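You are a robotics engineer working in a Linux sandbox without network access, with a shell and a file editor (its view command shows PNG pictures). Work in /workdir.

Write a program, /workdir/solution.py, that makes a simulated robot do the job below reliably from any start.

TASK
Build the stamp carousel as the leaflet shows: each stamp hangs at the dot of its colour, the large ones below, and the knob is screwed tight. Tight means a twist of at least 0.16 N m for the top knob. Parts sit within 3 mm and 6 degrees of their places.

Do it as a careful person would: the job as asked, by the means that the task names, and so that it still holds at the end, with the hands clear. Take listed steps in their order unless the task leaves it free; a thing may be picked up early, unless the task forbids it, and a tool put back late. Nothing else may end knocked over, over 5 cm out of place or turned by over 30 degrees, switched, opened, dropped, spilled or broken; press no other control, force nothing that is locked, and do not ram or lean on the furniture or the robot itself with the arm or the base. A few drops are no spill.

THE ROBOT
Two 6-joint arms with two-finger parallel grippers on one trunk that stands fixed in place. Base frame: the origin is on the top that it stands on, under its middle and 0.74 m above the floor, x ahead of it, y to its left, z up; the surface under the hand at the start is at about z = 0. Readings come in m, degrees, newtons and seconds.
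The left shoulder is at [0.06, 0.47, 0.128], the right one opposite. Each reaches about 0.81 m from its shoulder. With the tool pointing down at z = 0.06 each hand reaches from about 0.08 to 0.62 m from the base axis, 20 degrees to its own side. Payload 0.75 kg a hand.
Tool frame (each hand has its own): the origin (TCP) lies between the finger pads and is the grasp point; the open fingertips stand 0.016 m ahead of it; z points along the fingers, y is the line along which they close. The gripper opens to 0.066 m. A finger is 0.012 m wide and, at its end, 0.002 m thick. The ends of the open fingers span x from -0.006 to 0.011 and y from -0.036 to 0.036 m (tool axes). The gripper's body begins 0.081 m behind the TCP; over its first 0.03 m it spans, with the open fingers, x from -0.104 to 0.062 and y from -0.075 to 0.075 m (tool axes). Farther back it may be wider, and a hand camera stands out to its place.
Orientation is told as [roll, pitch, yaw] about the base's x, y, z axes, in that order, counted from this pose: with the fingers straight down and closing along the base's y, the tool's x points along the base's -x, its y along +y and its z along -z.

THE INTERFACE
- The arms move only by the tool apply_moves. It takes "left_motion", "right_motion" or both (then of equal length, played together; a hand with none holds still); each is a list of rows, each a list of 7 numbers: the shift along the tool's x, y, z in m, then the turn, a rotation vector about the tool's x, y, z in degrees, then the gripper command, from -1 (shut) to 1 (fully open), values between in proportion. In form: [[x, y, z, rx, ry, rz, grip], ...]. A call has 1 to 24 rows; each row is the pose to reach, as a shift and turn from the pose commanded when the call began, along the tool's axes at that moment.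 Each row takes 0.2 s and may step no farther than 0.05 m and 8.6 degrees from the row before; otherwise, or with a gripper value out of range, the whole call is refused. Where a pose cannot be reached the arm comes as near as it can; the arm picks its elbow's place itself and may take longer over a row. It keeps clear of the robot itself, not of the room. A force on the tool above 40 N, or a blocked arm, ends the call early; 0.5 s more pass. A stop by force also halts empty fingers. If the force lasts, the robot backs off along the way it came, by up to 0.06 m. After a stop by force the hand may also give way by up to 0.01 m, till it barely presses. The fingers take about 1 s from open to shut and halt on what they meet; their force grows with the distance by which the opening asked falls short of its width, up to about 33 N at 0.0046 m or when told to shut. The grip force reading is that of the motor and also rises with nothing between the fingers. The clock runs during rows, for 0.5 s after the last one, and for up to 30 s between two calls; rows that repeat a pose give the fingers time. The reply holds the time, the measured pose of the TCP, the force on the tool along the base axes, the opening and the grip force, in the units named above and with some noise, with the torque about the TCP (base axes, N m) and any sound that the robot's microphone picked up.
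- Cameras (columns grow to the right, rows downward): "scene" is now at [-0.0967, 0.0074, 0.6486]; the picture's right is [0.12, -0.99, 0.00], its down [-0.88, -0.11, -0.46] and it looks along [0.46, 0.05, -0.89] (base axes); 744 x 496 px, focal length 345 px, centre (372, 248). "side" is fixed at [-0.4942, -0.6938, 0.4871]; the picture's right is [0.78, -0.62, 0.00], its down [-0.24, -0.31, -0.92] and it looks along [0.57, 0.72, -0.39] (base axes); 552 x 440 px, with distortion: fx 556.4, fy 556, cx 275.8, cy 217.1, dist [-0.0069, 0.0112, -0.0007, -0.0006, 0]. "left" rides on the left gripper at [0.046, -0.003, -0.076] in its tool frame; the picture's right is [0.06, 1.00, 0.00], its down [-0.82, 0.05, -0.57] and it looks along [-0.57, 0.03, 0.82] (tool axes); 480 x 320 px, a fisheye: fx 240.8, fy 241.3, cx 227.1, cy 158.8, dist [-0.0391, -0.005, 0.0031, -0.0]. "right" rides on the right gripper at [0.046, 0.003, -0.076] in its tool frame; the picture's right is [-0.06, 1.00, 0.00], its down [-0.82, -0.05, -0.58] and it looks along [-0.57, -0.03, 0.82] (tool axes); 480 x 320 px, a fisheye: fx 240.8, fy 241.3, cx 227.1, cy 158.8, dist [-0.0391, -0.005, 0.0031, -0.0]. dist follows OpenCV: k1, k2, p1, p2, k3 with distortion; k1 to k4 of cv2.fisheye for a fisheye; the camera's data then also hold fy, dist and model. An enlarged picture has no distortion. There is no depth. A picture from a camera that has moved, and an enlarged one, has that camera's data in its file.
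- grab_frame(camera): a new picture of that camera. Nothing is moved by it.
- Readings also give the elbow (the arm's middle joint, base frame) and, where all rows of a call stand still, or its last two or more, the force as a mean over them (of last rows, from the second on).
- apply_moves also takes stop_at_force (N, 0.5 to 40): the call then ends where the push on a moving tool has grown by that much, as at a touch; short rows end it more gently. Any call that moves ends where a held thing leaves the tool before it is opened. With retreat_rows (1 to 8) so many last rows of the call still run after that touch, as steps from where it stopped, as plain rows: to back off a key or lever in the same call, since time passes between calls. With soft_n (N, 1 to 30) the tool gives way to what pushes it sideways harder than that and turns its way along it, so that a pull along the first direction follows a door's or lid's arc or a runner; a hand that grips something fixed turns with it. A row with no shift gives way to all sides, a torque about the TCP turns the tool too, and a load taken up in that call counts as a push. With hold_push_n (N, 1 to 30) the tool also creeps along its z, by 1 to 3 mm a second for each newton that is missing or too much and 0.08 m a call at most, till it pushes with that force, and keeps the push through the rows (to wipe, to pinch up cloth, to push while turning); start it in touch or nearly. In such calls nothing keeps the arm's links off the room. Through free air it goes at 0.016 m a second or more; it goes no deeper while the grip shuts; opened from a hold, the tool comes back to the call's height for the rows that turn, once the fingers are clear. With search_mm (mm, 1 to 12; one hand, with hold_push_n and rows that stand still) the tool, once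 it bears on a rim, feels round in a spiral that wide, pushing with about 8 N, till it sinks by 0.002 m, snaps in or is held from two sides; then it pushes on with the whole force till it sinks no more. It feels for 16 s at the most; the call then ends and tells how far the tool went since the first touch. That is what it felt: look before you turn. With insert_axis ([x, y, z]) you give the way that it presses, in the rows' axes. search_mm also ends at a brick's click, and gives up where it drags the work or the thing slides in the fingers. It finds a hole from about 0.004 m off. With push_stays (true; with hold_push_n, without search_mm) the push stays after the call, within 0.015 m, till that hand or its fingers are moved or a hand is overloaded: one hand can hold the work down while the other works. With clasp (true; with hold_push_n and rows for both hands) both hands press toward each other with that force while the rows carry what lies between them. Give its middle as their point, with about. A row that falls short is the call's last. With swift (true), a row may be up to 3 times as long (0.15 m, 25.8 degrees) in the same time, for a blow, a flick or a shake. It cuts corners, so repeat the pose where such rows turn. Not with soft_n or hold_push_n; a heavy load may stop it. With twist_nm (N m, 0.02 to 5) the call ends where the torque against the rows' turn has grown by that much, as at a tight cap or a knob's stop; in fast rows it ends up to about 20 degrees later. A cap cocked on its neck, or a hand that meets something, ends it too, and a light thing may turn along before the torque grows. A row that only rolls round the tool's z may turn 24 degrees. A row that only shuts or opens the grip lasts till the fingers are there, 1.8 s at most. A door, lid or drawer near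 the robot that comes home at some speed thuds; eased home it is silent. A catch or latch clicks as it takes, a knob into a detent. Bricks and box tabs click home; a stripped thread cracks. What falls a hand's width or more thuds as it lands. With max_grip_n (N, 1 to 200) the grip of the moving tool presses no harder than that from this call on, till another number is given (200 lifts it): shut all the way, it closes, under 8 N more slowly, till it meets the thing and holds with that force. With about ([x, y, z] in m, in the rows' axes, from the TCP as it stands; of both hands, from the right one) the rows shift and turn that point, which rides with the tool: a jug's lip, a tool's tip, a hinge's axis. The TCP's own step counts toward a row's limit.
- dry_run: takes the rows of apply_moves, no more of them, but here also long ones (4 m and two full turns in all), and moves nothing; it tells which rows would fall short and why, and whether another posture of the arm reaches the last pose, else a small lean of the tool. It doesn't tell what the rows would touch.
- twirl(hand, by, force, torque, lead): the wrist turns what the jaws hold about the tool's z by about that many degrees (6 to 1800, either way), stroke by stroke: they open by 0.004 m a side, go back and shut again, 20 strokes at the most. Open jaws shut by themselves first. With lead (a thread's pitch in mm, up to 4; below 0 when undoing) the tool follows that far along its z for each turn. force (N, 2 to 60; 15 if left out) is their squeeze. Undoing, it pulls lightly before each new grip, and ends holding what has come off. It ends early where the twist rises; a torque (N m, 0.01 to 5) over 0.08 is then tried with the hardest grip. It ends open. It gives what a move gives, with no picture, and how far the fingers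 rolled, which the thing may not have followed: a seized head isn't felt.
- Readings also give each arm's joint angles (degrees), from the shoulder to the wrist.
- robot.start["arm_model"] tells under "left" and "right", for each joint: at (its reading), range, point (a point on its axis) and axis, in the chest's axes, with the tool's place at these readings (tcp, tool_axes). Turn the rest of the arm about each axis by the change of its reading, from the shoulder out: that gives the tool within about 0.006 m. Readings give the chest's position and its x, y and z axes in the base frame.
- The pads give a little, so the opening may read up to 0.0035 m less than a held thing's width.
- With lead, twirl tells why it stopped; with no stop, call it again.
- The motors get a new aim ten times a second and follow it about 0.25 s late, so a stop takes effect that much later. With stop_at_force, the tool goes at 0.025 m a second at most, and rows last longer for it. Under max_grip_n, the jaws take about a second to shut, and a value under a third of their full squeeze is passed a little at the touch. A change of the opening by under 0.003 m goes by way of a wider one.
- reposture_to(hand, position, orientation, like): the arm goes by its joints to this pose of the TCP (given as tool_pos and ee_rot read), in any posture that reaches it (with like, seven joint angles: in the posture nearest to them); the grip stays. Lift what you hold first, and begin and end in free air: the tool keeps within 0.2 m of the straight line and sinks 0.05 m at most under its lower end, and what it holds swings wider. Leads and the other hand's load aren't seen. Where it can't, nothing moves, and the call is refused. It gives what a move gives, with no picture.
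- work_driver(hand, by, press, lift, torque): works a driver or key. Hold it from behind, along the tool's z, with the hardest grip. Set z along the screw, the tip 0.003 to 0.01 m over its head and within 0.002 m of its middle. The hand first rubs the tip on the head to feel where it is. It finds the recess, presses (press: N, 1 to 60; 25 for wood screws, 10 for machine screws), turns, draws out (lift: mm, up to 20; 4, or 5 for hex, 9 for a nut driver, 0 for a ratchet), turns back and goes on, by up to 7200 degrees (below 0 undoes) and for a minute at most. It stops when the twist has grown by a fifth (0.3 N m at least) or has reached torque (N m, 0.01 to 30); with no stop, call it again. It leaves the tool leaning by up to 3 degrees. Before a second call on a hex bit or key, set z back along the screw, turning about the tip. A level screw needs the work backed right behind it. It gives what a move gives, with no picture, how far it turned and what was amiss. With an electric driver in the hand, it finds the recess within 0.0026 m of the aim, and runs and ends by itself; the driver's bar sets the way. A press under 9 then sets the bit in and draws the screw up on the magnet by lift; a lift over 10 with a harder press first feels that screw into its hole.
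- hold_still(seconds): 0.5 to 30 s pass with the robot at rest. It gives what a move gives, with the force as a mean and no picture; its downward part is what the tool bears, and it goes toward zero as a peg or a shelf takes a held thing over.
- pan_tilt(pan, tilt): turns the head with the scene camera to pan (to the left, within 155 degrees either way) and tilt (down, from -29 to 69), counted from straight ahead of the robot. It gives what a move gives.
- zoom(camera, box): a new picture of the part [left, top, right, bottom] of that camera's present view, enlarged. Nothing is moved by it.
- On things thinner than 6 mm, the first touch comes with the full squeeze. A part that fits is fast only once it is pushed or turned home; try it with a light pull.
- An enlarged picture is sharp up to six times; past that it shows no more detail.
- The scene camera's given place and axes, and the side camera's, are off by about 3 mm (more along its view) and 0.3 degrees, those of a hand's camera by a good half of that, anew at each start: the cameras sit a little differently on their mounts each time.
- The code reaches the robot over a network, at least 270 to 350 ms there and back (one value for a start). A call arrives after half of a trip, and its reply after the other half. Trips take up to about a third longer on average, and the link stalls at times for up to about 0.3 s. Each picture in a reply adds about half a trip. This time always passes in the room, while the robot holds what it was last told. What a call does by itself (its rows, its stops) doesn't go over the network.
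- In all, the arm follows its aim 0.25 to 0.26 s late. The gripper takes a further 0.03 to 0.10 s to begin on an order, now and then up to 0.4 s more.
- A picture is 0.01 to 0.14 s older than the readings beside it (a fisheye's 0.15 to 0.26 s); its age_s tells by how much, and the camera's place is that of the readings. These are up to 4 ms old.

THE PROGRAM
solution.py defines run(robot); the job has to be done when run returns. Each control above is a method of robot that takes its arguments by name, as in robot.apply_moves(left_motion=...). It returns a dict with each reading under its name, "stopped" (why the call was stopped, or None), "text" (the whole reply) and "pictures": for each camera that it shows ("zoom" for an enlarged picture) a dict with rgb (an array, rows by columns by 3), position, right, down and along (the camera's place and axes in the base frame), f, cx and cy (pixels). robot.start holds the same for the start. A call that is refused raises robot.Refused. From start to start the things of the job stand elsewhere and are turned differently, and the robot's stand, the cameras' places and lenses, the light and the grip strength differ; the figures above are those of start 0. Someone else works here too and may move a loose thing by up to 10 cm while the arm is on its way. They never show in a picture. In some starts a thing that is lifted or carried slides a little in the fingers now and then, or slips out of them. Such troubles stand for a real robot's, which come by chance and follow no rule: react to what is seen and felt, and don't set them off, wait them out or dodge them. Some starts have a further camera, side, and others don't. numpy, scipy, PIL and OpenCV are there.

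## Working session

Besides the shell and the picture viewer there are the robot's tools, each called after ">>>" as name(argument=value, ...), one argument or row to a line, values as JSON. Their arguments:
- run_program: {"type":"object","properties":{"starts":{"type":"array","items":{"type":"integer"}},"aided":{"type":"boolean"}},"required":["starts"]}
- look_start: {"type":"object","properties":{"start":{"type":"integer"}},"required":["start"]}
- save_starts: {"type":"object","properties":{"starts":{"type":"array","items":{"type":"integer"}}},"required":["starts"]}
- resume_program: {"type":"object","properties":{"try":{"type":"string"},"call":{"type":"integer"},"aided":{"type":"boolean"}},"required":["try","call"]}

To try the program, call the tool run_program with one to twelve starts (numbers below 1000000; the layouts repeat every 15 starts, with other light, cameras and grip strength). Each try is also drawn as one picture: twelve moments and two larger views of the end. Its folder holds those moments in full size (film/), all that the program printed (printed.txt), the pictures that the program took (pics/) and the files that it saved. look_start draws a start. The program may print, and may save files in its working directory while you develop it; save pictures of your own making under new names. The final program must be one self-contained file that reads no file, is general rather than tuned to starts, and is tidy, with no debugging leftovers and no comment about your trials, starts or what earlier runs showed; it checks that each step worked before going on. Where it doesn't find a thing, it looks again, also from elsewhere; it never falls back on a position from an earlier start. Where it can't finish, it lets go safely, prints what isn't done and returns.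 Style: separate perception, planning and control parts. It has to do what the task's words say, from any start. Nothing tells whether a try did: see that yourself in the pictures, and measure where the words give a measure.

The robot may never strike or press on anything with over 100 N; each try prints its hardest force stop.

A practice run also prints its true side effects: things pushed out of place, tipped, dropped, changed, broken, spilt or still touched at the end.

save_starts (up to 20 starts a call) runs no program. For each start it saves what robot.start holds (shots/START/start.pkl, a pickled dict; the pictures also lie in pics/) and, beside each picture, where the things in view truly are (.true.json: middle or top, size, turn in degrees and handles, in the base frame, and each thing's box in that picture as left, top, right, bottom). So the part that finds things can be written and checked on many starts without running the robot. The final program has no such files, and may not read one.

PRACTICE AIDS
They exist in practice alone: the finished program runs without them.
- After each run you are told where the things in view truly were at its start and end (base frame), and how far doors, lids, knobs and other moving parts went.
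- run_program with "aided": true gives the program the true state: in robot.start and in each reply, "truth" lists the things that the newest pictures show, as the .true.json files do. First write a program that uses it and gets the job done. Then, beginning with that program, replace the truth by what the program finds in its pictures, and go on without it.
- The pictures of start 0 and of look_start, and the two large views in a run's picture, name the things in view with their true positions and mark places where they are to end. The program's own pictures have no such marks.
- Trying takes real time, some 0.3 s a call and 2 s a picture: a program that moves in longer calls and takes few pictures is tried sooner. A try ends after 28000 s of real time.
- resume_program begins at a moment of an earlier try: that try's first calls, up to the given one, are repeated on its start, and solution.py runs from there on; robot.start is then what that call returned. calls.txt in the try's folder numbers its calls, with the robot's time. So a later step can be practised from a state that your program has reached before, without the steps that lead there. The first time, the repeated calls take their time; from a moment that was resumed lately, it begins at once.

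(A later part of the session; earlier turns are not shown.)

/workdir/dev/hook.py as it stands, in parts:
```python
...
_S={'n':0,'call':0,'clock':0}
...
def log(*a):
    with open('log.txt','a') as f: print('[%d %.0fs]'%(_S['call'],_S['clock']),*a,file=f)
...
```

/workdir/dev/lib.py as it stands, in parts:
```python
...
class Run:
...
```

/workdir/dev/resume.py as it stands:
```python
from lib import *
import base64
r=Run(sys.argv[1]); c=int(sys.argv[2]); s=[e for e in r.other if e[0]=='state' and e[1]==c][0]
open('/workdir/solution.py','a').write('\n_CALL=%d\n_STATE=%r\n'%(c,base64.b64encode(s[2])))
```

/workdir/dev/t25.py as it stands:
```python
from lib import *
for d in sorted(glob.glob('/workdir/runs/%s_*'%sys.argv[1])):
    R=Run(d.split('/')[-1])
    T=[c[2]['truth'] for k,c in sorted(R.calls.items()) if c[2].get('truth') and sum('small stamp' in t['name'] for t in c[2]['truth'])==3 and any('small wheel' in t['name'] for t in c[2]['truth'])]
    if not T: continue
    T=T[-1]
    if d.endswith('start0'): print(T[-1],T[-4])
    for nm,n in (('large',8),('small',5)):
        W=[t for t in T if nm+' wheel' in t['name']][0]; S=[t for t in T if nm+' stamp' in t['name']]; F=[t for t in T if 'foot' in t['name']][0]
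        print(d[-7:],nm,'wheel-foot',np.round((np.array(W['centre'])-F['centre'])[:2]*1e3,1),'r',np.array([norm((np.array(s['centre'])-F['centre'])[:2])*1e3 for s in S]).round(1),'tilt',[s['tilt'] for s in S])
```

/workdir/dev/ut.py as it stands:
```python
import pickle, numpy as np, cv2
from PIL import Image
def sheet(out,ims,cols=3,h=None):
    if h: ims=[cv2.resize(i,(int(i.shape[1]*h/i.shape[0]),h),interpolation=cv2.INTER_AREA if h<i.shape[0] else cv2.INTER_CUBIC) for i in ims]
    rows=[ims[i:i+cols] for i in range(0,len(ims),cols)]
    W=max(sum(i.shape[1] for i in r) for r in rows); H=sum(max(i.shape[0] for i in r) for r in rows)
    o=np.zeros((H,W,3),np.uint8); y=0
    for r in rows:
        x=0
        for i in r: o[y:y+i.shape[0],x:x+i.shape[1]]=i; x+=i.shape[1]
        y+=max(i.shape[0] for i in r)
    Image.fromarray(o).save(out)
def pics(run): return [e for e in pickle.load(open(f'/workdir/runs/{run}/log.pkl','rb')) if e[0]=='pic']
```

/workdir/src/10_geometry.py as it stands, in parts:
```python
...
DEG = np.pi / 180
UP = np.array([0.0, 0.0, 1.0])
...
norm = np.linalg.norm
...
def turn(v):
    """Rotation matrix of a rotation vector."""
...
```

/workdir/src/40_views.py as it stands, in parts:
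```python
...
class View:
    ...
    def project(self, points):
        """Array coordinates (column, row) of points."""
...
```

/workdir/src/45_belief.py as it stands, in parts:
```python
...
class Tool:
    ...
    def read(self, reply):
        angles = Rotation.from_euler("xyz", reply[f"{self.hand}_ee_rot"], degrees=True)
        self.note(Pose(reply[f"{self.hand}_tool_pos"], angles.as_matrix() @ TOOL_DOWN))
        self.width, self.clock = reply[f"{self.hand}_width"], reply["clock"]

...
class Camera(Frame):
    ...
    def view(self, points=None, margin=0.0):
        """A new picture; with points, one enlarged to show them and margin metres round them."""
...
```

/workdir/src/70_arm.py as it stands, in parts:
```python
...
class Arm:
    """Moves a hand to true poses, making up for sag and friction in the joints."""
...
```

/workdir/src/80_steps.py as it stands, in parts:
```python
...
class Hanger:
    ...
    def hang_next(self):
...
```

>>> run_program(
  starts=[63,64,65,66,67,68,69,70,71,72],
  aided=true,
)

```text
start 63: the program ran to its end; ended at 869 s after 587 calls; force stops 0; side effects: none; picture: runs/030_start63/film.png
truly, at the start (base frame, m): carousel foot middle [0.131, 0.017, 0.09], turned -82.0 degrees; short sleeve middle [0.211, 0.17, 0.032], turned -81.0 degrees; large wheel middle [0.137, 0.286, 0.018], turned -56.0 degrees; large stamp middle [0.137, -0.195, 0.035], turned -84.0 degrees; large stamp middle [0.014, -0.266, 0.035], turned -84.0 degrees; large stamp middle [0.084, -0.318, 0.035], turned -84.0 degrees; large stamp middle [0.196, -0.13, 0.035], turned -84.0 degrees; large stamp middle [0.067, -0.143, 0.035], turned -84.0 degrees; large stamp middle [0.208, -0.247, 0.035], turned -84.0 degrees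; large stamp middle [0.008, -0.207, 0.035], turned -84.0 degrees; large stamp middle [0.143, -0.253, 0.035], turned -84.0 degrees; long sleeve middle [0.15, 0.159, 0.037], turned -81.0 degrees; small wheel middle [0.035, 0.176, 0.018], turned -56.0 degrees; small stamp middle [0.019, -0.324, 0.035], turned -84.0 degrees; small stamp middle [0.073, -0.201, 0.035], turned -84.0 degrees; small stamp middle [0.002, -0.149, 0.035], turned -84.0 degrees
truly, at the end (base frame, m): carousel foot middle [0.131, 0.017, 0.09], turned -82.0 degrees; short sleeve middle [0.131, 0.018, 0.046], turned -99.0 degrees; large wheel middle [0.131, 0.018, 0.08], turned -121.0 degrees; large stamp middle [0.075, 0.052, 0.069], turned 144.0 degrees; large stamp middle [0.067, 0.002, 0.069], turned 160.0 degrees; large stamp middle [0.097, -0.039, 0.069], turned -83.0 degrees; large stamp middle [0.147, -0.047, 0.069], turned -74.0 degrees; large stamp middle [0.188, -0.016, 0.069], turned -49.0 degrees; large stamp middle [0.196, 0.034, 0.069], turned 28.0 degrees; large stamp middle [0.166, 0.075, 0.069], turned 28.0 degrees; large stamp middle [0.116, 0.082, 0.069], turned 110.0 degrees; long sleeve middle [0.131, 0.017, 0.119], turned -106.0 degrees; small wheel middle [0.131, 0.018, 0.158], turned 20.0 degrees; small stamp middle [0.144, -0.017, 0.147], turned -112.0 degrees; small stamp middle [0.168, 0.02, 0.147], turned 57.0 degrees; small stamp middle [0.141, 0.056, 0.147], turned 111.0 degrees
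Setback: the white small stamp does not hang right
The carousel is built, its knob tight.

start 64: the program ran to its end; ended at 858 s after 538 calls; force stops 0; side effects: none; picture: runs/030_start64/film.png
truly, at the start (base frame, m): carousel foot middle [0.149, 0.024, 0.09], turned -95.0 degrees; short sleeve middle [0.211, 0.172, 0.032], turned -88.0 degrees; large wheel middle [0.151, 0.296, 0.018], turned -63.0 degrees; large stamp middle [0.13, -0.216, 0.035], turned -93.0 degrees; large stamp middle [-0.003, -0.268, 0.035], turned -93.0 degrees; large stamp middle [0.059, -0.33, 0.035], turned -93.0 degrees; large stamp middle [0.198, -0.161, 0.035], turned -93.0 degrees; large stamp middle [0.068, -0.155, 0.035], turned -93.0 degrees; large stamp middle [0.192, -0.278, 0.035], turned -93.0 degrees; large stamp middle [0.0, -0.21, 0.035], turned -93.0 degrees; large stamp middle [0.127, -0.275, 0.035], turned -93.0 degrees; long sleeve middle [0.149, 0.168, 0.037], turned -88.0 degrees; small wheel middle [0.036, 0.198, 0.018], turned -63.0 degrees; small stamp middle [-0.006, -0.326, 0.035], turned -93.0 degrees; small stamp middle [0.065, -0.213, 0.035], turned -93.0 degrees; small stamp middle [0.003, -0.151, 0.035], turned -93.0 degrees
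truly, at the end (base frame, m): carousel foot middle [0.149, 0.024, 0.09], turned -96.0 degrees; short sleeve middle [0.149, 0.025, 0.046], turned -107.0 degrees; large wheel middle [0.149, 0.024, 0.08], turned 13.0 degrees; large stamp middle [0.164, -0.04, 0.069], turned -92.0 degrees; large stamp middle [0.206, -0.01, 0.069], turned -26.0 degrees; large stamp middle [0.214, 0.04, 0.069], turned 34.0 degrees; large stamp middle [0.184, 0.081, 0.069], turned 103.0 degrees; large stamp middle [0.133, 0.089, 0.069], turned 125.0 degrees; large stamp middle [0.093, 0.059, 0.069], turned -158.0 degrees; large stamp middle [0.085, 0.009, 0.069], turned -158.0 degrees; large stamp middle [0.114, -0.032, 0.069], turned -85.0 degrees; long sleeve middle [0.149, 0.024, 0.119], turned -100.0 degrees; small wheel middle [0.149, 0.024, 0.158], turned 172.0 degrees; small stamp middle [0.155, 0.063, 0.147], turned 10.0 degrees; small stamp middle [0.116, 0.041, 0.147], turned 111.0 degrees; small stamp middle [0.124, -0.003, 0.147], turned -112.0 degrees
The carousel is built, its knob tight.

start 65: the program ran to its end; ended at 888 s after 572 calls; force stops 0; side effects: none; picture: runs/030_start65/film.png
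truly, at the start (base frame, m): carousel foot middle [0.138, 0.009, 0.09], turned -109.0 degrees; short sleeve middle [0.202, 0.169, 0.032], turned -88.0 degrees; large wheel middle [0.141, 0.292, 0.018], turned -63.0 degrees; large stamp middle [0.154, -0.211, 0.035], turned -91.0 degrees; large stamp middle [0.023, -0.269, 0.035], turned -91.0 degrees; large stamp middle [0.088, -0.328, 0.035], turned -91.0 degrees; large stamp middle [0.22, -0.153, 0.035], turned -91.0 degrees; large stamp middle [0.09, -0.152, 0.035], turned -91.0 degrees; large stamp middle [0.218, -0.27, 0.035], turned -91.0 degrees; large stamp middle [0.024, -0.21, 0.035], turned -91.0 degrees; large stamp middle [0.153, -0.27, 0.035], turned -91.0 degrees; long sleeve middle [0.14, 0.164, 0.037], turned -88.0 degrees; small wheel middle [0.027, 0.193, 0.018], turned -63.0 degrees; small stamp middle [0.023, -0.327, 0.035], turned -91.0 degrees; small stamp middle [0.089, -0.211, 0.035], turned -91.0 degrees; small stamp middle [0.025, -0.152, 0.035], turned -91.0 degrees
truly, at the end (base frame, m): carousel foot middle [0.137, 0.01, 0.09], turned -110.0 degrees; short sleeve middle [0.137, 0.011, 0.046], turned -100.0 degrees; large wheel middle [0.137, 0.01, 0.08], turned -124.0 degrees; large stamp middle [0.082, 0.048, 0.069], turned 140.0 degrees; large stamp middle [0.071, -0.001, 0.069], turned 156.0 degrees; large stamp middle [0.1, -0.044, 0.069], turned 20.0 degrees; large stamp middle [0.149, -0.055, 0.069], turned -77.0 degrees; large stamp middle [0.192, -0.027, 0.069], turned -53.0 degrees; large stamp middle [0.202, 0.023, 0.069], turned 26.0 degrees; large stamp middle [0.175, 0.065, 0.069], turned 25.0 degrees; large stamp middle [0.125, 0.075, 0.069], turned 104.0 degrees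; long sleeve middle [0.137, 0.01, 0.119], turned -103.0 degrees; small wheel middle [0.137, 0.01, 0.158], turned 165.0 degrees; small stamp middle [0.148, 0.048, 0.147], turned 71.0 degrees; small stamp middle [0.106, 0.031, 0.147], turned 113.0 degrees; small stamp middle [0.108, -0.013, 0.147], turned -104.0 degrees
The carousel is built, its knob tight.

start 66: the program ran to its end; ended at 814 s after 552 calls; force stops 0; side effects: none; picture: runs/030_start66/film.png
truly, at the start (base frame, m): carousel foot middle [0.145, -0.037, 0.09], turned -83.0 degrees; short sleeve middle [0.199, 0.141, 0.032], turned -92.0 degrees; large wheel middle [0.147, 0.269, 0.018], turned -67.0 degrees; large stamp middle [0.154, -0.229, 0.035], turned -92.0 degrees; large stamp middle [0.022, -0.283, 0.035], turned -92.0 degrees; large stamp middle [0.085, -0.344, 0.035], turned -92.0 degrees; large stamp middle [0.221, -0.173, 0.035], turned -92.0 degrees; large stamp middle [0.091, -0.168, 0.035], turned -92.0 degrees; large stamp middle [0.217, -0.29, 0.035], turned -92.0 degrees; large stamp middle [0.024, -0.224, 0.035], turned -92.0 degrees; large stamp middle [0.152, -0.287, 0.035], turned -92.0 degrees; long sleeve middle [0.137, 0.141, 0.037], turned -92.0 degrees; small wheel middle [0.026, 0.178, 0.018], turned -67.0 degrees; small stamp middle [0.02, -0.341, 0.035], turned -92.0 degrees; small stamp middle [0.089, -0.227, 0.035], turned -92.0 degrees; small stamp middle [0.026, -0.166, 0.035], turned -92.0 degrees
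truly, at the end (base frame, m): carousel foot middle [0.145, -0.038, 0.09], turned -84.0 degrees; short sleeve middle [0.145, -0.038, 0.046], turned -100.0 degrees; large wheel middle [0.145, -0.038, 0.08], turned -128.0 degrees; large stamp middle [0.093, 0.004, 0.069], turned 135.0 degrees; large stamp middle [0.079, -0.045, 0.069], turned 150.0 degrees; large stamp middle [0.104, -0.09, 0.069], turned 3.0 degrees; large stamp middle [0.153, -0.103, 0.069], turned -94.0 degrees; large stamp middle [0.197, -0.079, 0.069], turned -72.0 degrees; large stamp middle [0.211, -0.03, 0.069], turned 6.0 degrees; large stamp middle [0.186, 0.014, 0.069], turned 2.0 degrees; large stamp middle [0.137, 0.028, 0.069], turned 90.0 degrees; long sleeve middle [0.145, -0.037, 0.119], turned -108.0 degrees; small wheel middle [0.145, -0.037, 0.158], turned 23.0 degrees; small stamp middle [0.159, -0.072, 0.147], turned -79.0 degrees; small stamp middle [0.183, -0.034, 0.147], turned 56.0 degrees; small stamp middle [0.153, 0.001, 0.147], turned 111.0 degrees
The carousel is built, its knob tight.

start 67: the program ran to its end; ended at 812 s after 532 calls; force stops 0; side effects: none; picture: runs/030_start67/film.png
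truly, at the start (base frame, m): carousel foot middle [0.162, -0.022, 0.09], turned -85.0 degrees; short sleeve middle [0.196, 0.152, 0.032], turned -89.0 degrees; large wheel middle [0.137, 0.277, 0.018], turned -64.0 degrees; large stamp middle [0.147, -0.206, 0.035], turned -89.0 degrees; large stamp middle [0.018, -0.266, 0.035], turned -89.0 degrees; large stamp middle [0.084, -0.324, 0.035], turned -89.0 degrees; large stamp middle [0.211, -0.146, 0.035], turned -89.0 degrees; large stamp middle [0.081, -0.148, 0.035], turned -89.0 degrees; large stamp middle [0.213, -0.263, 0.035], turned -89.0 degrees; large stamp middle [0.017, -0.208, 0.035], turned -89.0 degrees; large stamp middle [0.148, -0.264, 0.035], turned -89.0 degrees; long sleeve middle [0.134, 0.149, 0.037], turned -89.0 degrees; small wheel middle [0.022, 0.18, 0.018], turned -64.0 degrees; small stamp middle [0.019, -0.325, 0.035], turned -89.0 degrees; small stamp middle [0.082, -0.207, 0.035], turned -89.0 degrees; small stamp middle [0.016, -0.149, 0.035], turned -89.0 degrees
truly, at the end (base frame, m): carousel foot middle [0.163, -0.024, 0.09], turned -88.0 degrees; short sleeve middle [0.164, -0.024, 0.046], turned -98.0 degrees; large wheel middle [0.164, -0.024, 0.08], turned -130.0 degrees; large stamp middle [0.113, 0.02, 0.069], turned 134.0 degrees; large stamp middle [0.097, -0.029, 0.069], turned 147.0 degrees; large stamp middle [0.121, -0.075, 0.069], turned -92.0 degrees; large stamp middle [0.169, -0.09, 0.069], turned -84.0 degrees; large stamp middle [0.214, -0.067, 0.069], turned -62.0 degrees; large stamp middle [0.23, -0.018, 0.069], turned 16.0 degrees; large stamp middle [0.207, 0.026, 0.069], turned 17.0 degrees; large stamp middle [0.158, 0.042, 0.069], turned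 101.0 degrees; long sleeve middle [0.164, -0.024, 0.119], turned -102.0 degrees; small wheel middle [0.164, -0.025, 0.158], turned 163.0 degrees; small stamp middle [0.176, 0.013, 0.147], turned 22.0 degrees; small stamp middle [0.133, -0.002, 0.147], turned 111.0 degrees; small stamp middle [0.134, -0.046, 0.147], turned -110.0 degrees
Setback: the pink large stamp is not where it was
The carousel is built, its knob tight.

start 68: the program ran to its end; ended at 800 s after 527 calls; force stops 0; side effects: none; picture: runs/030_start68/film.png
truly, at the start (base frame, m): carousel foot middle [0.173, 0.015, 0.09], turned -81.0 degrees; short sleeve middle [0.213, 0.153, 0.032], turned -85.0 degrees; large wheel middle [0.146, 0.274, 0.018], turned -60.0 degrees; large stamp middle [0.128, -0.205, 0.035], turned -84.0 degrees; large stamp middle [0.004, -0.275, 0.035], turned -84.0 degrees; large stamp middle [0.074, -0.327, 0.035], turned -84.0 degrees; large stamp middle [0.187, -0.14, 0.035], turned -84.0 degrees; large stamp middle [0.058, -0.153, 0.035], turned -84.0 degrees; large stamp middle [0.198, -0.257, 0.035], turned -84.0 degrees; large stamp middle [-0.002, -0.217, 0.035], turned -84.0 degrees; large stamp middle [0.133, -0.263, 0.035], turned -84.0 degrees; long sleeve middle [0.152, 0.146, 0.037], turned -85.0 degrees; small wheel middle [0.037, 0.17, 0.018], turned -60.0 degrees; small stamp middle [0.01, -0.334, 0.035], turned -84.0 degrees; small stamp middle [0.063, -0.211, 0.035], turned -84.0 degrees; small stamp middle [-0.007, -0.159, 0.035], turned -84.0 degrees
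truly, at the end (base frame, m): carousel foot middle [0.173, 0.016, 0.09], turned -81.0 degrees; short sleeve middle [0.173, 0.016, 0.046], turned -103.0 degrees; large wheel middle [0.173, 0.016, 0.08], turned 11.0 degrees; large stamp middle [0.186, -0.049, 0.069], turned -87.0 degrees; large stamp middle [0.229, -0.021, 0.069], turned -21.0 degrees; large stamp middle [0.238, 0.029, 0.069], turned 48.0 degrees; large stamp middle [0.211, 0.072, 0.069], turned 107.0 degrees; large stamp middle [0.161, 0.081, 0.069], turned 132.0 degrees; large stamp middle [0.118, 0.053, 0.069], turned -153.0 degrees; large stamp middle [0.108, 0.003, 0.069], turned -152.0 degrees; large stamp middle [0.136, -0.039, 0.069], turned -74.0 degrees; long sleeve middle [0.173, 0.016, 0.119], turned -91.0 degrees; small wheel middle [0.173, 0.016, 0.158], turned 97.0 degrees; small stamp middle [0.213, 0.021, 0.147], turned 0.0 degrees; small stamp middle [0.18, 0.055, 0.147], turned 125.0 degrees; small stamp middle [0.141, 0.034, 0.147], turned -179.0 degrees
The carousel is built, its knob tight.

start 69: the program ran to its end; ended at 803 s after 523 calls; force stops 0; side effects: none; picture: runs/030_start69/film.png
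truly, at the start (base frame, m): carousel foot middle [0.16, -0.045, 0.09], turned -102.0 degrees; short sleeve middle [0.218, 0.176, 0.032], turned -80.0 degrees; large wheel middle [0.14, 0.291, 0.018], turned -55.0 degrees; large stamp middle [0.142, -0.23, 0.035], turned -90.0 degrees; large stamp middle [0.012, -0.289, 0.035], turned -90.0 degrees; large stamp middle [0.077, -0.347, 0.035], turned -90.0 degrees; large stamp middle [0.207, -0.172, 0.035], turned -90.0 degrees; large stamp middle [0.077, -0.172, 0.035], turned -90.0 degrees; large stamp middle [0.207, -0.289, 0.035], turned -90.0 degrees; large stamp middle [0.012, -0.23, 0.035], turned -90.0 degrees; large stamp middle [0.142, -0.289, 0.035], turned -90.0 degrees; long sleeve middle [0.157, 0.164, 0.037], turned -80.0 degrees; small wheel middle [0.041, 0.177, 0.018], turned -55.0 degrees; small stamp middle [0.012, -0.347, 0.035], turned -90.0 degrees; small stamp middle [0.077, -0.23, 0.035], turned -90.0 degrees; small stamp middle [0.012, -0.172, 0.035], turned -90.0 degrees
truly, at the end (base frame, m): carousel foot middle [0.16, -0.045, 0.09], turned -103.0 degrees; short sleeve middle [0.16, -0.045, 0.046], turned -97.0 degrees; large wheel middle [0.16, -0.045, 0.08], turned -123.0 degrees; large stamp middle [0.105, -0.008, 0.069], turned 140.0 degrees; large stamp middle [0.095, -0.058, 0.069], turned 153.0 degrees; large stamp middle [0.124, -0.101, 0.069], turned -2.0 degrees; large stamp middle [0.173, -0.11, 0.069], turned -78.0 degrees; large stamp middle [0.215, -0.082, 0.069], turned -55.0 degrees; large stamp middle [0.225, -0.031, 0.069], turned 26.0 degrees; large stamp middle [0.197, 0.01, 0.069], turned 21.0 degrees; large stamp middle [0.147, 0.021, 0.069], turned 100.0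 degrees; long sleeve middle [0.16, -0.046, 0.119], turned -85.0 degrees; small wheel middle [0.161, -0.045, 0.158], turned -118.0 degrees; small stamp middle [0.126, -0.027, 0.147], turned 139.0 degrees; small stamp middle [0.134, -0.072, 0.147], turned -98.0 degrees; small stamp middle [0.176, -0.079, 0.147], turned -111.0 degrees
The carousel is built, its knob tight.

start 70: the program ran to its end; ended at 845 s after 543 calls; force stops 0; side effects: none; picture: runs/030_start70/film.png
truly, at the start (base frame, m): carousel foot middle [0.155, -0.007, 0.09], turned -70.0 degrees; short sleeve middle [0.201, 0.135, 0.032], turned -88.0 degrees; large wheel middle [0.142, 0.26, 0.018], turned -63.0 degrees; large stamp middle [0.153, -0.221, 0.035], turned -88.0 degrees; large stamp middle [0.025, -0.284, 0.035], turned -88.0 degrees; large stamp middle [0.092, -0.34, 0.035], turned -88.0 degrees; large stamp middle [0.215, -0.16, 0.035], turned -88.0 degrees; large stamp middle [0.085, -0.165, 0.035], turned -88.0 degrees; large stamp middle [0.22, -0.276, 0.035], turned -88.0 degrees; large stamp middle [0.023, -0.225, 0.035], turned -88.0 degrees; large stamp middle [0.155, -0.279, 0.035], turned -88.0 degrees; long sleeve middle [0.139, 0.132, 0.037], turned -88.0 degrees; small wheel middle [0.026, 0.163, 0.018], turned -63.0 degrees; small stamp middle [0.027, -0.342, 0.035], turned -88.0 degrees; small stamp middle [0.088, -0.223, 0.035], turned -88.0 degrees; small stamp middle [0.021, -0.167, 0.035], turned -88.0 degrees
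truly, at the end (base frame, m): carousel foot middle [0.155, -0.007, 0.09], turned -70.0 degrees; short sleeve middle [0.154, -0.006, 0.046], turned -106.0 degrees; large wheel middle [0.155, -0.006, 0.08], turned 11.0 degrees; large stamp middle [0.167, -0.071, 0.069], turned -82.0 degrees; large stamp middle [0.21, -0.043, 0.069], turned -19.0 degrees; large stamp middle [0.22, 0.007, 0.069], turned 52.0 degrees; large stamp middle [0.192, 0.049, 0.069], turned 108.0 degrees; large stamp middle [0.142, 0.059, 0.069], turned 135.0 degrees; large stamp middle [0.1, 0.031, 0.069], turned -148.0 degrees; large stamp middle [0.089, -0.018, 0.069], turned -157.0 degrees; large stamp middle [0.118, -0.061, 0.069], turned -70.0 degrees; long sleeve middle [0.155, -0.007, 0.119], turned -99.0 degrees; small wheel middle [0.155, -0.007, 0.158], turned 167.0 degrees; small stamp middle [0.164, 0.032, 0.147], turned 82.0 degrees; small stamp middle [0.123, 0.014, 0.147], turned 120.0 degrees; small stamp middle [0.126, -0.03, 0.147], turned -104.0 degrees
Setback: the right arm falls short (row 2: the arm would meet the robot's body; short by 0.007 m and 0.0 degrees)
The carousel is built, its knob tight.

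start 71: the program ran to its end; ended at 854 s after 555 calls; force stops 0; side effects: none; picture: runs/030_start71/film.png
truly, at the start (base frame, m): carousel foot middle [0.143, -0.016, 0.09], turned -87.0 degrees; short sleeve middle [0.216, 0.16, 0.032], turned -83.0 degrees; large wheel middle [0.144, 0.277, 0.018], turned -58.0 degrees; large stamp middle [0.137, -0.218, 0.035], turned -95.0 degrees; large stamp middle [0.003, -0.266, 0.035], turned -95.0 degrees; large stamp middle [0.063, -0.329, 0.035], turned -95.0 degrees; large stamp middle [0.207, -0.164, 0.035], turned -95.0 degrees; large stamp middle [0.077, -0.154, 0.035], turned -95.0 degrees; large stamp middle [0.197, -0.281, 0.035], turned -95.0 degrees; large stamp middle [0.008, -0.207, 0.035], turned -95.0 degrees; large stamp middle [0.132, -0.276, 0.035], turned -95.0 degrees; long sleeve middle [0.155, 0.15, 0.037], turned -83.0 degrees; small wheel middle [0.04, 0.169, 0.018], turned -58.0 degrees; small stamp middle [-0.002, -0.324, 0.035], turned -95.0 degrees; small stamp middle [0.072, -0.212, 0.035], turned -95.0 degrees; small stamp middle [0.012, -0.149, 0.035], turned -95.0 degrees
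truly, at the end (base frame, m): carousel foot middle [0.143, -0.016, 0.09], turned -87.0 degrees; short sleeve middle [0.144, -0.016, 0.046], turned -97.0 degrees; large wheel middle [0.144, -0.016, 0.08], turned -127.0 degrees; large stamp middle [0.09, 0.025, 0.069], turned 129.0 degrees; large stamp middle [0.078, -0.025, 0.069], turned 146.0 degrees; large stamp middle [0.103, -0.069, 0.069], turned 7.0 degrees; large stamp middle [0.153, -0.082, 0.069], turned -83.0 degrees; large stamp middle [0.197, -0.055, 0.069], turned -59.0 degrees; large stamp middle [0.209, -0.006, 0.069], turned 18.0 degrees; large stamp middle [0.184, 0.038, 0.069], turned 18.0 degrees; large stamp middle [0.134, 0.051, 0.069], turned 91.0 degrees; long sleeve middle [0.144, -0.016, 0.119], turned -101.0 degrees; small wheel middle [0.144, -0.016, 0.158], turned 164.0 degrees; small stamp middle [0.155, 0.022, 0.147], turned 14.0 degrees; small stamp middle [0.113, 0.006, 0.147], turned 111.0 degrees; small stamp middle [0.114, -0.038, 0.147], turned -110.0 degrees
Setback: the small wheel slipped out of the left hand
The carousel is built, its knob tight.

start 72: the program ran to its end; ended at 855 s after 540 calls; force stops 0; side effects: none; picture: runs/030_start72/film.png
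truly, at the start (base frame, m): carousel foot middle [0.147, -0.023, 0.09], turned -107.0 degrees; short sleeve middle [0.191, 0.164, 0.032], turned -95.0 degrees; large wheel middle [0.145, 0.294, 0.018], turned -70.0 degrees; large stamp middle [0.137, -0.217, 0.035], turned -85.0 degrees; large stamp middle [0.013, -0.287, 0.035], turned -85.0 degrees; large stamp middle [0.083, -0.339, 0.035], turned -85.0 degrees; large stamp middle [0.196, -0.152, 0.035], turned -85.0 degrees; large stamp middle [0.067, -0.165, 0.035], turned -85.0 degrees; large stamp middle [0.207, -0.269, 0.035], turned -85.0 degrees; large stamp middle [0.007, -0.229, 0.035], turned -85.0 degrees; large stamp middle [0.142, -0.275, 0.035], turned -85.0 degrees; long sleeve middle [0.129, 0.167, 0.037], turned -95.0 degrees; small wheel middle [0.02, 0.21, 0.018], turned -70.0 degrees; small stamp middle [0.019, -0.346, 0.035], turned -85.0 degrees; small stamp middle [0.072, -0.223, 0.035], turned -85.0 degrees; small stamp middle [0.002, -0.171, 0.035], turned -85.0 degrees
truly, at the end (base frame, m): carousel foot middle [0.147, -0.023, 0.09], turned -107.0 degrees; short sleeve middle [0.148, -0.023, 0.046], turned -97.0 degrees; large wheel middle [0.148, -0.023, 0.08], turned -122.0 degrees; large stamp middle [0.092, 0.013, 0.069], turned 144.0 degrees; large stamp middle [0.083, -0.037, 0.069], turned 158.0 degrees; large stamp middle [0.113, -0.079, 0.069], turned 6.0 degrees; large stamp middle [0.162, -0.087, 0.069], turned -75.0 degrees; large stamp middle [0.204, -0.058, 0.069], turned -51.0 degrees; large stamp middle [0.212, -0.008, 0.069], turned 28.0 degrees; large stamp middle [0.183, 0.033, 0.069], turned 24.0 degrees; large stamp middle [0.133, 0.043, 0.069], turned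 106.0 degrees; long sleeve middle [0.147, -0.023, 0.119], turned -107.0 degrees; small wheel middle [0.147, -0.023, 0.158], turned 26.0 degrees; small stamp middle [0.164, -0.056, 0.147], turned -89.0 degrees; small stamp middle [0.185, -0.017, 0.147], turned 56.0 degrees; small stamp middle [0.153, 0.016, 0.147], turned 113.0 degrees
The carousel is built, its knob tight.
```

```bash
cd /workdir/dev; python3 t25.py 030 | cut -d' ' -f1-40 | sed 's/tilt.*//'; cat > t26.py <<'EOF'
from lib import *
import re
A={'large':[], 'small':[]}
for d in sorted(glob.glob('/workdir/runs/%s_*'%sys.argv[1])):
    R=Run(d.split('/')[-1]); L=open(d+'/log.txt').read()
    for nm in A: A[nm]+=[[float(x) for x in m.split()] for m in re.findall(r'hung \w+ %s stamp \w+ rad/tan/z \[(.*?)\]'%nm,L)]
    marks=[int(c) for c in re.findall(r'\[(\d+) \d+s\] == (?:hang_next small|inspect small|start_knob|tighten|finish)',L)]
    out=[]
    for c in marks:
        k=[k for k in R.calls if k>c and R.calls[k][2].get('truth') and R.kw.get(k,{}).get('camera')=='scene'] if c!=marks[-2] else [k for k in R.calls if k>c and R.calls[k][2].get('truth') and k in R.kw]
        k2=[c] if R.calls[c][2].get('truth') and c in R.kw and R.kw[c]['camera']!='scene' else k
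        T=R.calls[k2[0]][2]['truth']
        W=[t for t in T if 'small wheel' in t['name']]
        if W: out.append(str(np.array([norm((np.array(s['centre'])-W[0]['centre'])[:2])*1e3 for s in T if 'small stamp' in s['name'] and s['centre'][2]>.1]).round(1)))
    print(d[-2:],*out)
for nm in A: print(nm,np.mean(A[nm],0),np.std(A[nm],0),np.max(A[nm],0),np.min(A[nm],0))
EOF
python3 t26.py 030
```

```text
start63 large wheel-foot [0. 1.] r [66.  65.7 65.5 66.  65.9 67.2 67.7 66.7] 
start63 small wheel-foot [0. 1.] r [36.4 37.1 40.3] 
start64 large wheel-foot [0. 0.] r [65.7 66.4 66.9 66.9 66.9 66.  65.7 66. ] 
start64 small wheel-foot [0. 0.] r [39.5 37.1 36.8] 
start65 large wheel-foot [0. 0.] r [66.9 66.9 65.5 66.1 66.3 66.3 66.9 66.1] 
start65 small wheel-foot [0. 0.] r [39.6 37.4 37. ] 
start66 large wheel-foot [0. 0.] r [66.8 66.4 66.2 65.5 66.2 66.5 66.2 66.5] 
start66 small wheel-foot [0. 1.] r [36.8 38.2 39.8] 
start67 large wheel-foot [1. 0.] r [66.6 66.2 66.1 66.3 66.7 67.3 66.6 66.2] 
start67 small wheel-foot [ 1. -1.] r [39.2 37.2 36.4] 
start68 large wheel-foot [0. 0.] r [66.3 67.1 66.3 67.7 66.1 66.3 66.3 66.3] 
start68 small wheel-foot [0. 0.] r [40.3 39.6 36.7] 
start69 large wheel-foot [0. 0.] r [66.3 66.3 66.6 66.3 66.3 66.5 66.3 67.3] 
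start69 small wheel-foot [1. 0.] r [38.5 37.5 37.6] 
start70 large wheel-foot [0. 1.] r [65.1 65.7 66.5 67.1 67.3 66.9 66.9 65.5] 
start70 small wheel-foot [0. 0.] r [40.  38.3 37. ] 
start71 large wheel-foot [1. 0.] r [67.  65.6 66.4 66.8 66.6 66.8 67.8 67.6] 
start71 small wheel-foot [1. 0.] r [39.8 37.2 36.4] 
start72 large wheel-foot [1. 0.] r [65.7 65.5 65.5 65.7 66.9 66.7 66.6 67.5] 
start72 small wheel-foot [0. 0.] r [37.1 38.5 39.5] 
63 [] [37.5] [37.1 36.1] [38.1 37.7] [38.1 39.1] [37.3 37.1 38.3] [37.3 37.1 38.3] [37.3 37.1 38.3] [37.3 37.1 38.3] [37.3 37.1 39.3]
64 [] [37.1] [37.6 37.2] [37.1 38.1] [39.1 38.6] [39.3 38.  36.8] [39.3 38.  36.8] [39.3 38.  36.8] [39.5 37.1 36.8]
65 [] [37.6] [37.7 38.1] [38.2 38.1] [38.6 37.4] [40.  39.1 37. ] [40.  39.1 37. ] [40.  39.1 37. ] [39.6 37.4 37. ]
66 [] [37.] [37.2 36.9] [38.6 38.5] [37.5 39.3] [37.2 38.2 38.8] [37.2 38.2 38.8] [37.2 38.2 38.8] [37.7 38.1 38.8]
67 [] [36.8] [37. 38.] [38.  38.9] [38.3 38.3] [39.3 38.8 36.4] [39.3 38.8 36.4] [39.3 38.8 36.4] [39.8 38.6 36.6]
68 [] [37.5] [38.9 36.9] [39.6 38.1 36.8] [40.3 38.8 36.7] [40.4 38.6 36.2] [40.4 38.6 36.2] [40.4 38.6 36.2] [40.3 39.6 36.7]
69 [] [38.3] [38.1] [38.6] [40.5 36.4] [39.4 37.5 37.1] [39.4 37.5 37.1] [39.4 37.5 37.1] [39.4 38.2 37.2]
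70 [] [36.4] [36.4] [37.3 38. ] [38.1 38.3] [39.3 38.3] [39.1 37.7 36.9] [39.1 37.7 36.9] [39.1 37.7 36.9] [40.  38.3 37. ]
71 [] [37.3] [37. 38.] [38.  37.9] [40.3 38.3] [39.6 38.  36.4] [39.6 38.  36.4] [39.6 38.  36.4] [39.6 38.  37.2]
72 [] [36.8] [38.  36.8] [38.3 37.6] [38.6 38.3] [38.  38.5 38.5] [38.  38.5 38.5] [38.  38.5 38.5] [37.1 38.5 39.5]
large [-0.77  0.08 -0.14] [0.28 0.35 0.44] [0.8 1.  1. ] [-1.3 -0.8 -1.5]
small [-0.64  0.    0.52] [0.23 0.48 0.75] [0.1 1.  3.5] [-1.  -1.  -0.6]
```

```bash
cd /workdir; grep "== hang_next small" runs/030_start68/log.txt | head -1; cat > dev/e14.py <<'EOF'


def experiment(job):
    w=job.world
    def radii(tag):
        w.overhead.view(w.small_wheel.skin,0.06); T=_S['robot'].truth
        W=[t for t in T if 'small wheel' in t['name']][0]
        print(tag,W['yaw'],np.array([norm((np.array(s['centre'])-W['centre'])[:2])*1e3 for s in T if 'small stamp' in s['name'] and s['centre'][2]>.1]).round(1),end='; ')
    glide=Arm.glide
    def g(self,*p,**k):
        if len(p)==10:
            glide(self,p[0],pace=0.006); radii('in')
            glide(self,*p[1:],pace=PACE); radii('turned')
        else: glide(self,*p,**k)
    Arm.glide=g
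    for _ in range(5):
        job.hang_next(w.small_wheel); radii('hung'); print()
PACE=0.002
EOF
./mk dev/e14.py; cd dev; python3 resume.py 030_start68 $(grep "== hang_next small" ../runs/030_start68/log.txt | head -1 | sed 's/\[\([0-9]*\).*/\1/'); grep -B14 -A3 SETBACK ../runs/030_start63/log.txt | cut -c1-150;  grep -B8 -A3 SETBACK ../runs/030_start70/log.txt | cut -c1-190
```

```text
[321 481s] == hang_next small wheel
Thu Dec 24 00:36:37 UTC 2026
[435 636s]     glide miss [-0.3  0.3  0.1] F [-0.3, -8.8, -3.5] w 15.7 load [151.4 -34.9 128.9] tilt 0.6 yaw -26.7 err [-1.6 -0.7  0.4] true tilt 1
[436 639s]     glide miss [ 0.2 -1.4 -3. ] F [-1.0, -9.9, -2.8] w 15.7 load [142.9 -20.8 122.7] tilt 1.3 yaw -26.7 err [-1.  -0.2  0.2] true tilt 2
[437 639s]       fit 449 right SMALL_STAMP 1 share 0.92 n 54 [-0.1 -0.4  1.1] [ 0.2  0.1 -0. ] chi 1 0.1s
[437 639s]     held white small stamp right [ 0.9 -0.1 -0.6] [ 0.5 -0.5] err [-1.7  0.7  0.4] true tilt 2
[437 639s]       fit 450 right SMALL_WHEEL 1 share 0.87 n 84 [-0.5 -0.1  0.2] [-0.   0.3  0.4] chi 1 0.1s
[437 639s]     seen small wheel right [130.   17.8 148.2] tilt 0.7 yaw 73.7 err [-0.9  0.1  0.2] true tilt 0
[438 641s]     glide miss [ 1.3 -1.5  5. ] F [2.3, 1.8, 3.1] w 15.7 load [143.5 -18.  124.6] tilt 0.7 yaw -26.8 err [-0.5 -0.7  0.1] true tilt 1
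[439 643s]     grip (0.0318,) 0.1 F [-0.2, 3.5, 2.0] w 31.7
[440 644s]     glide miss [0.5 0.3 0.7] F [-0.8, -10.4, -4.4] w 31.7
[441 644s]       fit 451 right SMALL_WHEEL 1 share 0.79 n 108 [ 0.  -0.4  0.2] [ 0.1 -0.   0.8] chi 1 0.1s
[441 644s]       fit 452 right SMALL_WHEEL 1 share 0.78 n 108 [-0.  -0.4  0.2] [ 0.1 -0.   0.8] chi 0 0.1s
[441 644s]     seen small wheel right [130.   17.7 148.2] tilt 0.6 yaw 74.3 err [-0.9 -0.   0.2] true tilt 0
[441 644s]       fit 453 right SMALL_STAMP 1 share 0.95 n 85 [-0.5  0.8 -4.2] [ 0.6 -0.1 -0.1] chi 4 0.1s
[441 644s]     hung white small stamp right rad/tan/z [0.1 0.1 3.5] tilt 0.3 err [-0.8 -0.7  2.5] true tilt 0
[441 644s] SETBACK the white small stamp does not hang right
[441 644s] == recover
[441 644s]     route [[144.0, -12.0, 231.0], [286.0, -364.0, 180.0]] worst [0.0, 0.0, 0.0] 0.6s
[443 651s]     travel right [ 286. -364.  180.] miss [0.8 1.5 0.8] q [ 26. -20. 119.  -1.  79.   1.] F [4.3, 2.6, 2.5] w 31.7
[347 529s] == hang_next small wheel
[348 529s]     stock whsm:443 0.95/148 yesm:444 0.79/98 grsm:445 0.98/160 blsm:446 0.91/135
[348 529s]   -- take right white small stamp 
[348 529s]     route [[161.0, -88.0, 224.0], [35.0, -336.0, 91.0]] worst [0.0, 0.0, 0.0] 0.6s
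[350 536s]     travel right [  35. -336.   91.] miss [-0.5  1.2  0.7] q [101. -28. 145.  -2.  78.   0.] F [1.4, 5.1, -0.3] w 31.8
[351 536s]       fit 447 right SMALL_STAMP 1 share 0.98 n 106 [0.5 0.  0.8] [ 0.2 -0.2 -0. ] chi 0 0.1s
[351 536s]     seen white small stamp right [  36.  -340.8    8. ] tilt 0.0 yaw -0.0 err [ 9.   1.2 -0.5] true tilt 0
[352 538s]   >> apply_moves right hand out of reach, approached as far as the arm can: row 2 (row 2: the arm would meet the robot's body; short by 0.007 m and 0.0 degrees)
[353 539s] SETBACK the right arm falls short (row 2: the arm would meet the robot's body; short by 0.007 m and 0.0 degrees)
[354 541s]     glide miss [ 0.3 -1.8 -2.4] F [-1.1, -0.3, -2.8] w 31.8
[354 541s] == recover
[354 541s]     route [[35.0, -339.0, 111.0], [287.0, -364.0, 180.0]] worst [0.0, 0.0, 0.0] 0.5s
```

>>> resume_program(
  try="030_start68",
  call=321,
  aided=true,
)

```text
start 68: the program ran to its end; ended at 658 s after 120 calls; force stops 0; side effects: none; picture: runs/031_start68/film.png
truly, at the start (base frame, m): carousel foot middle [0.173, 0.015, 0.09], turned -81.0 degrees; short sleeve middle [0.213, 0.153, 0.032], turned -85.0 degrees; large wheel middle [0.146, 0.274, 0.018], turned -60.0 degrees; large stamp middle [0.128, -0.205, 0.035], turned -84.0 degrees; large stamp middle [0.004, -0.275, 0.035], turned -84.0 degrees; large stamp middle [0.074, -0.327, 0.035], turned -84.0 degrees; large stamp middle [0.187, -0.14, 0.035], turned -84.0 degrees; large stamp middle [0.058, -0.153, 0.035], turned -84.0 degrees; large stamp middle [0.198, -0.257, 0.035], turned -84.0 degrees; large stamp middle [-0.002, -0.217, 0.035], turned -84.0 degrees; large stamp middle [0.133, -0.263, 0.035], turned -84.0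 degrees; long sleeve middle [0.152, 0.146, 0.037], turned -85.0 degrees; small wheel middle [0.037, 0.17, 0.018], turned -60.0 degrees; small stamp middle [0.01, -0.334, 0.035], turned -84.0 degrees; small stamp middle [0.063, -0.211, 0.035], turned -84.0 degrees; small stamp middle [-0.007, -0.159, 0.035], turned -84.0 degrees
truly, at the end (base frame, m): carousel foot middle [0.173, 0.015, 0.09], turned -81.0 degrees; short sleeve middle [0.173, 0.016, 0.046], turned -103.0 degrees; large wheel middle [0.173, 0.016, 0.08], turned 11.0 degrees; large stamp middle [0.187, -0.049, 0.069], turned -86.0 degrees; large stamp middle [0.229, -0.021, 0.069], turned -21.0 degrees; large stamp middle [0.238, 0.029, 0.069], turned 48.0 degrees; large stamp middle [0.211, 0.072, 0.069], turned 108.0 degrees; large stamp middle [0.161, 0.081, 0.069], turned 132.0 degrees; large stamp middle [0.118, 0.052, 0.069], turned -153.0 degrees; large stamp middle [0.109, 0.003, 0.069], turned -152.0 degrees; large stamp middle [0.136, -0.039, 0.069], turned -73.0 degrees; long sleeve middle [0.173, 0.016, 0.119], turned -92.0 degrees; small wheel middle [0.173, 0.016, 0.158], turned 97.0 degrees; small stamp middle [0.212, 0.021, 0.147], turned 0.0 degrees; small stamp middle [0.18, 0.053, 0.147], turned 125.0 degrees; small stamp middle [0.14, 0.033, 0.147], turned -176.0 degrees
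in -41.0 [39.7]; turned -46.0 [38.9]; hung -46.0 [37.5]; 
in -46.0 [38.2 42.5]; turned -118.0 [38.5 37.5]; hung -119.0 [38.9 37.5]; 
in -118.0 [39.4 36.8 41.6]; turned 170.0 [39.5 37.6 38.2]; hung 167.0 [39.8 37.7 36.9]; 
in 169.0 [39.6 38.1 36.8]; turned 98.0 [39.5 37.7 37.1]; hung 98.0 [39.5 37.7 37.1]; 
in 98.0 [39.5 37.7 37.1]; turned 96.0 [39.3 38.8 37.2]; hung 97.0 [39.3 37.7 37.1];
```

```bash
cd /workdir; cat > dev/e14.py <<'EOF'


def experiment(job):
    w=job.world
    def radii(tag):
        v=w.overhead.view(w.small_wheel.skin,0.03); T=_S['robot'].truth
        def pos(t):
            b=np.array([x for k,x in t.items() if 'box' in k][0] if not isinstance([x for k,x in t.items() if 'box' in k][0],dict) else list([x for k,x in t.items() if 'box' in k][0].values())[0],float)
            C=np.array(list(itertools.product((-.5,.5),repeat=3)))*t['size']@turn(UP*t['yaw']*DEG).T
            from scipy.optimize import least_squares
            def f(x):
                u=v.project(C+[*x,t['centre'][2]])+.5; return np.r_[u.min(0),u.max(0)]-b
            return least_squares(f,t['centre'][:2],x_scale=1e-3).x
        W=[t for t in T if 'small wheel' in t['name']][0]
        print(tag,W['yaw'],W['tilt'],np.array([norm(pos(s)-pos(W))*1e3 for s in T if 'small stamp' in s['name'] and s['centre'][2]>.1]).round(1),end='; ')
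    glide=Arm.glide
    def g(self,*p,**k):
        if len(p)==10:
            radii('before'); glide(self,p[0],pace=0.006); radii('in')
            glide(self,*p[1:],pace=PACE); radii('turned')
        else: glide(self,*p,**k)
    Arm.glide=g
    for _ in range(5):
        job.hang_next(w.small_wheel); radii('hung'); _S['robot'].hold_still(seconds=30); radii('waited'); print()
PACE=0.006
EOF
./mk dev/e14.py; cd dev; python3 resume.py 030_start68 321; python3 -c "
from lib import *
R=Run('031_start68'); print([c[2]['truth'] for k,c in R.calls.items() if k in R.kw][-1][-1])"
```

```text
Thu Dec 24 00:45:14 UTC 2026
{'name': 'small stamp', 'centre': [0.14, 0.033, 0.147], 'size': [0.02, 0.02, 0.053], 'yaw': -176.0, 'tilt': 0, 'foot_top_z': [0.12, 0.173]}
```

```bash
cd /workdir/dev; python3 -c "
from lib import *
R=Run('031_start68'); k=max(R.kw); print(R.calls[k][2].keys(), R.pics[k].keys()); print(R.calls[k][2]['truth'][:3])"
```

```text
dict_keys(['stopped', 'text', 'truth']) dict_keys(['position', 'right', 'down', 'along', 'f', 'cx', 'cy', 'age_s', 'rgb', '_id'])
[{'name': 'carousel foot', 'centre': [0.173, 0.015, 0.09], 'size': [0.124, 0.124, 0.181], 'yaw': -81.0, 'tilt': 0, 'foot_top_z': [0.0, 0.181]}, {'name': 'short sleeve', 'centre': [0.173, 0.016, 0.046], 'size': [0.02, 0.02, 0.048], 'yaw': -103.0, 'tilt': 0, 'foot_top_z': [0.022, 0.07]}, {'name': 'large wheel', 'centre': [0.173, 0.016, 0.08], 'size': [0.163, 0.163, 0.02], 'yaw': 11.0, 'tilt': 0, 'foot_top_z': [0.07, 0.09]}]
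```

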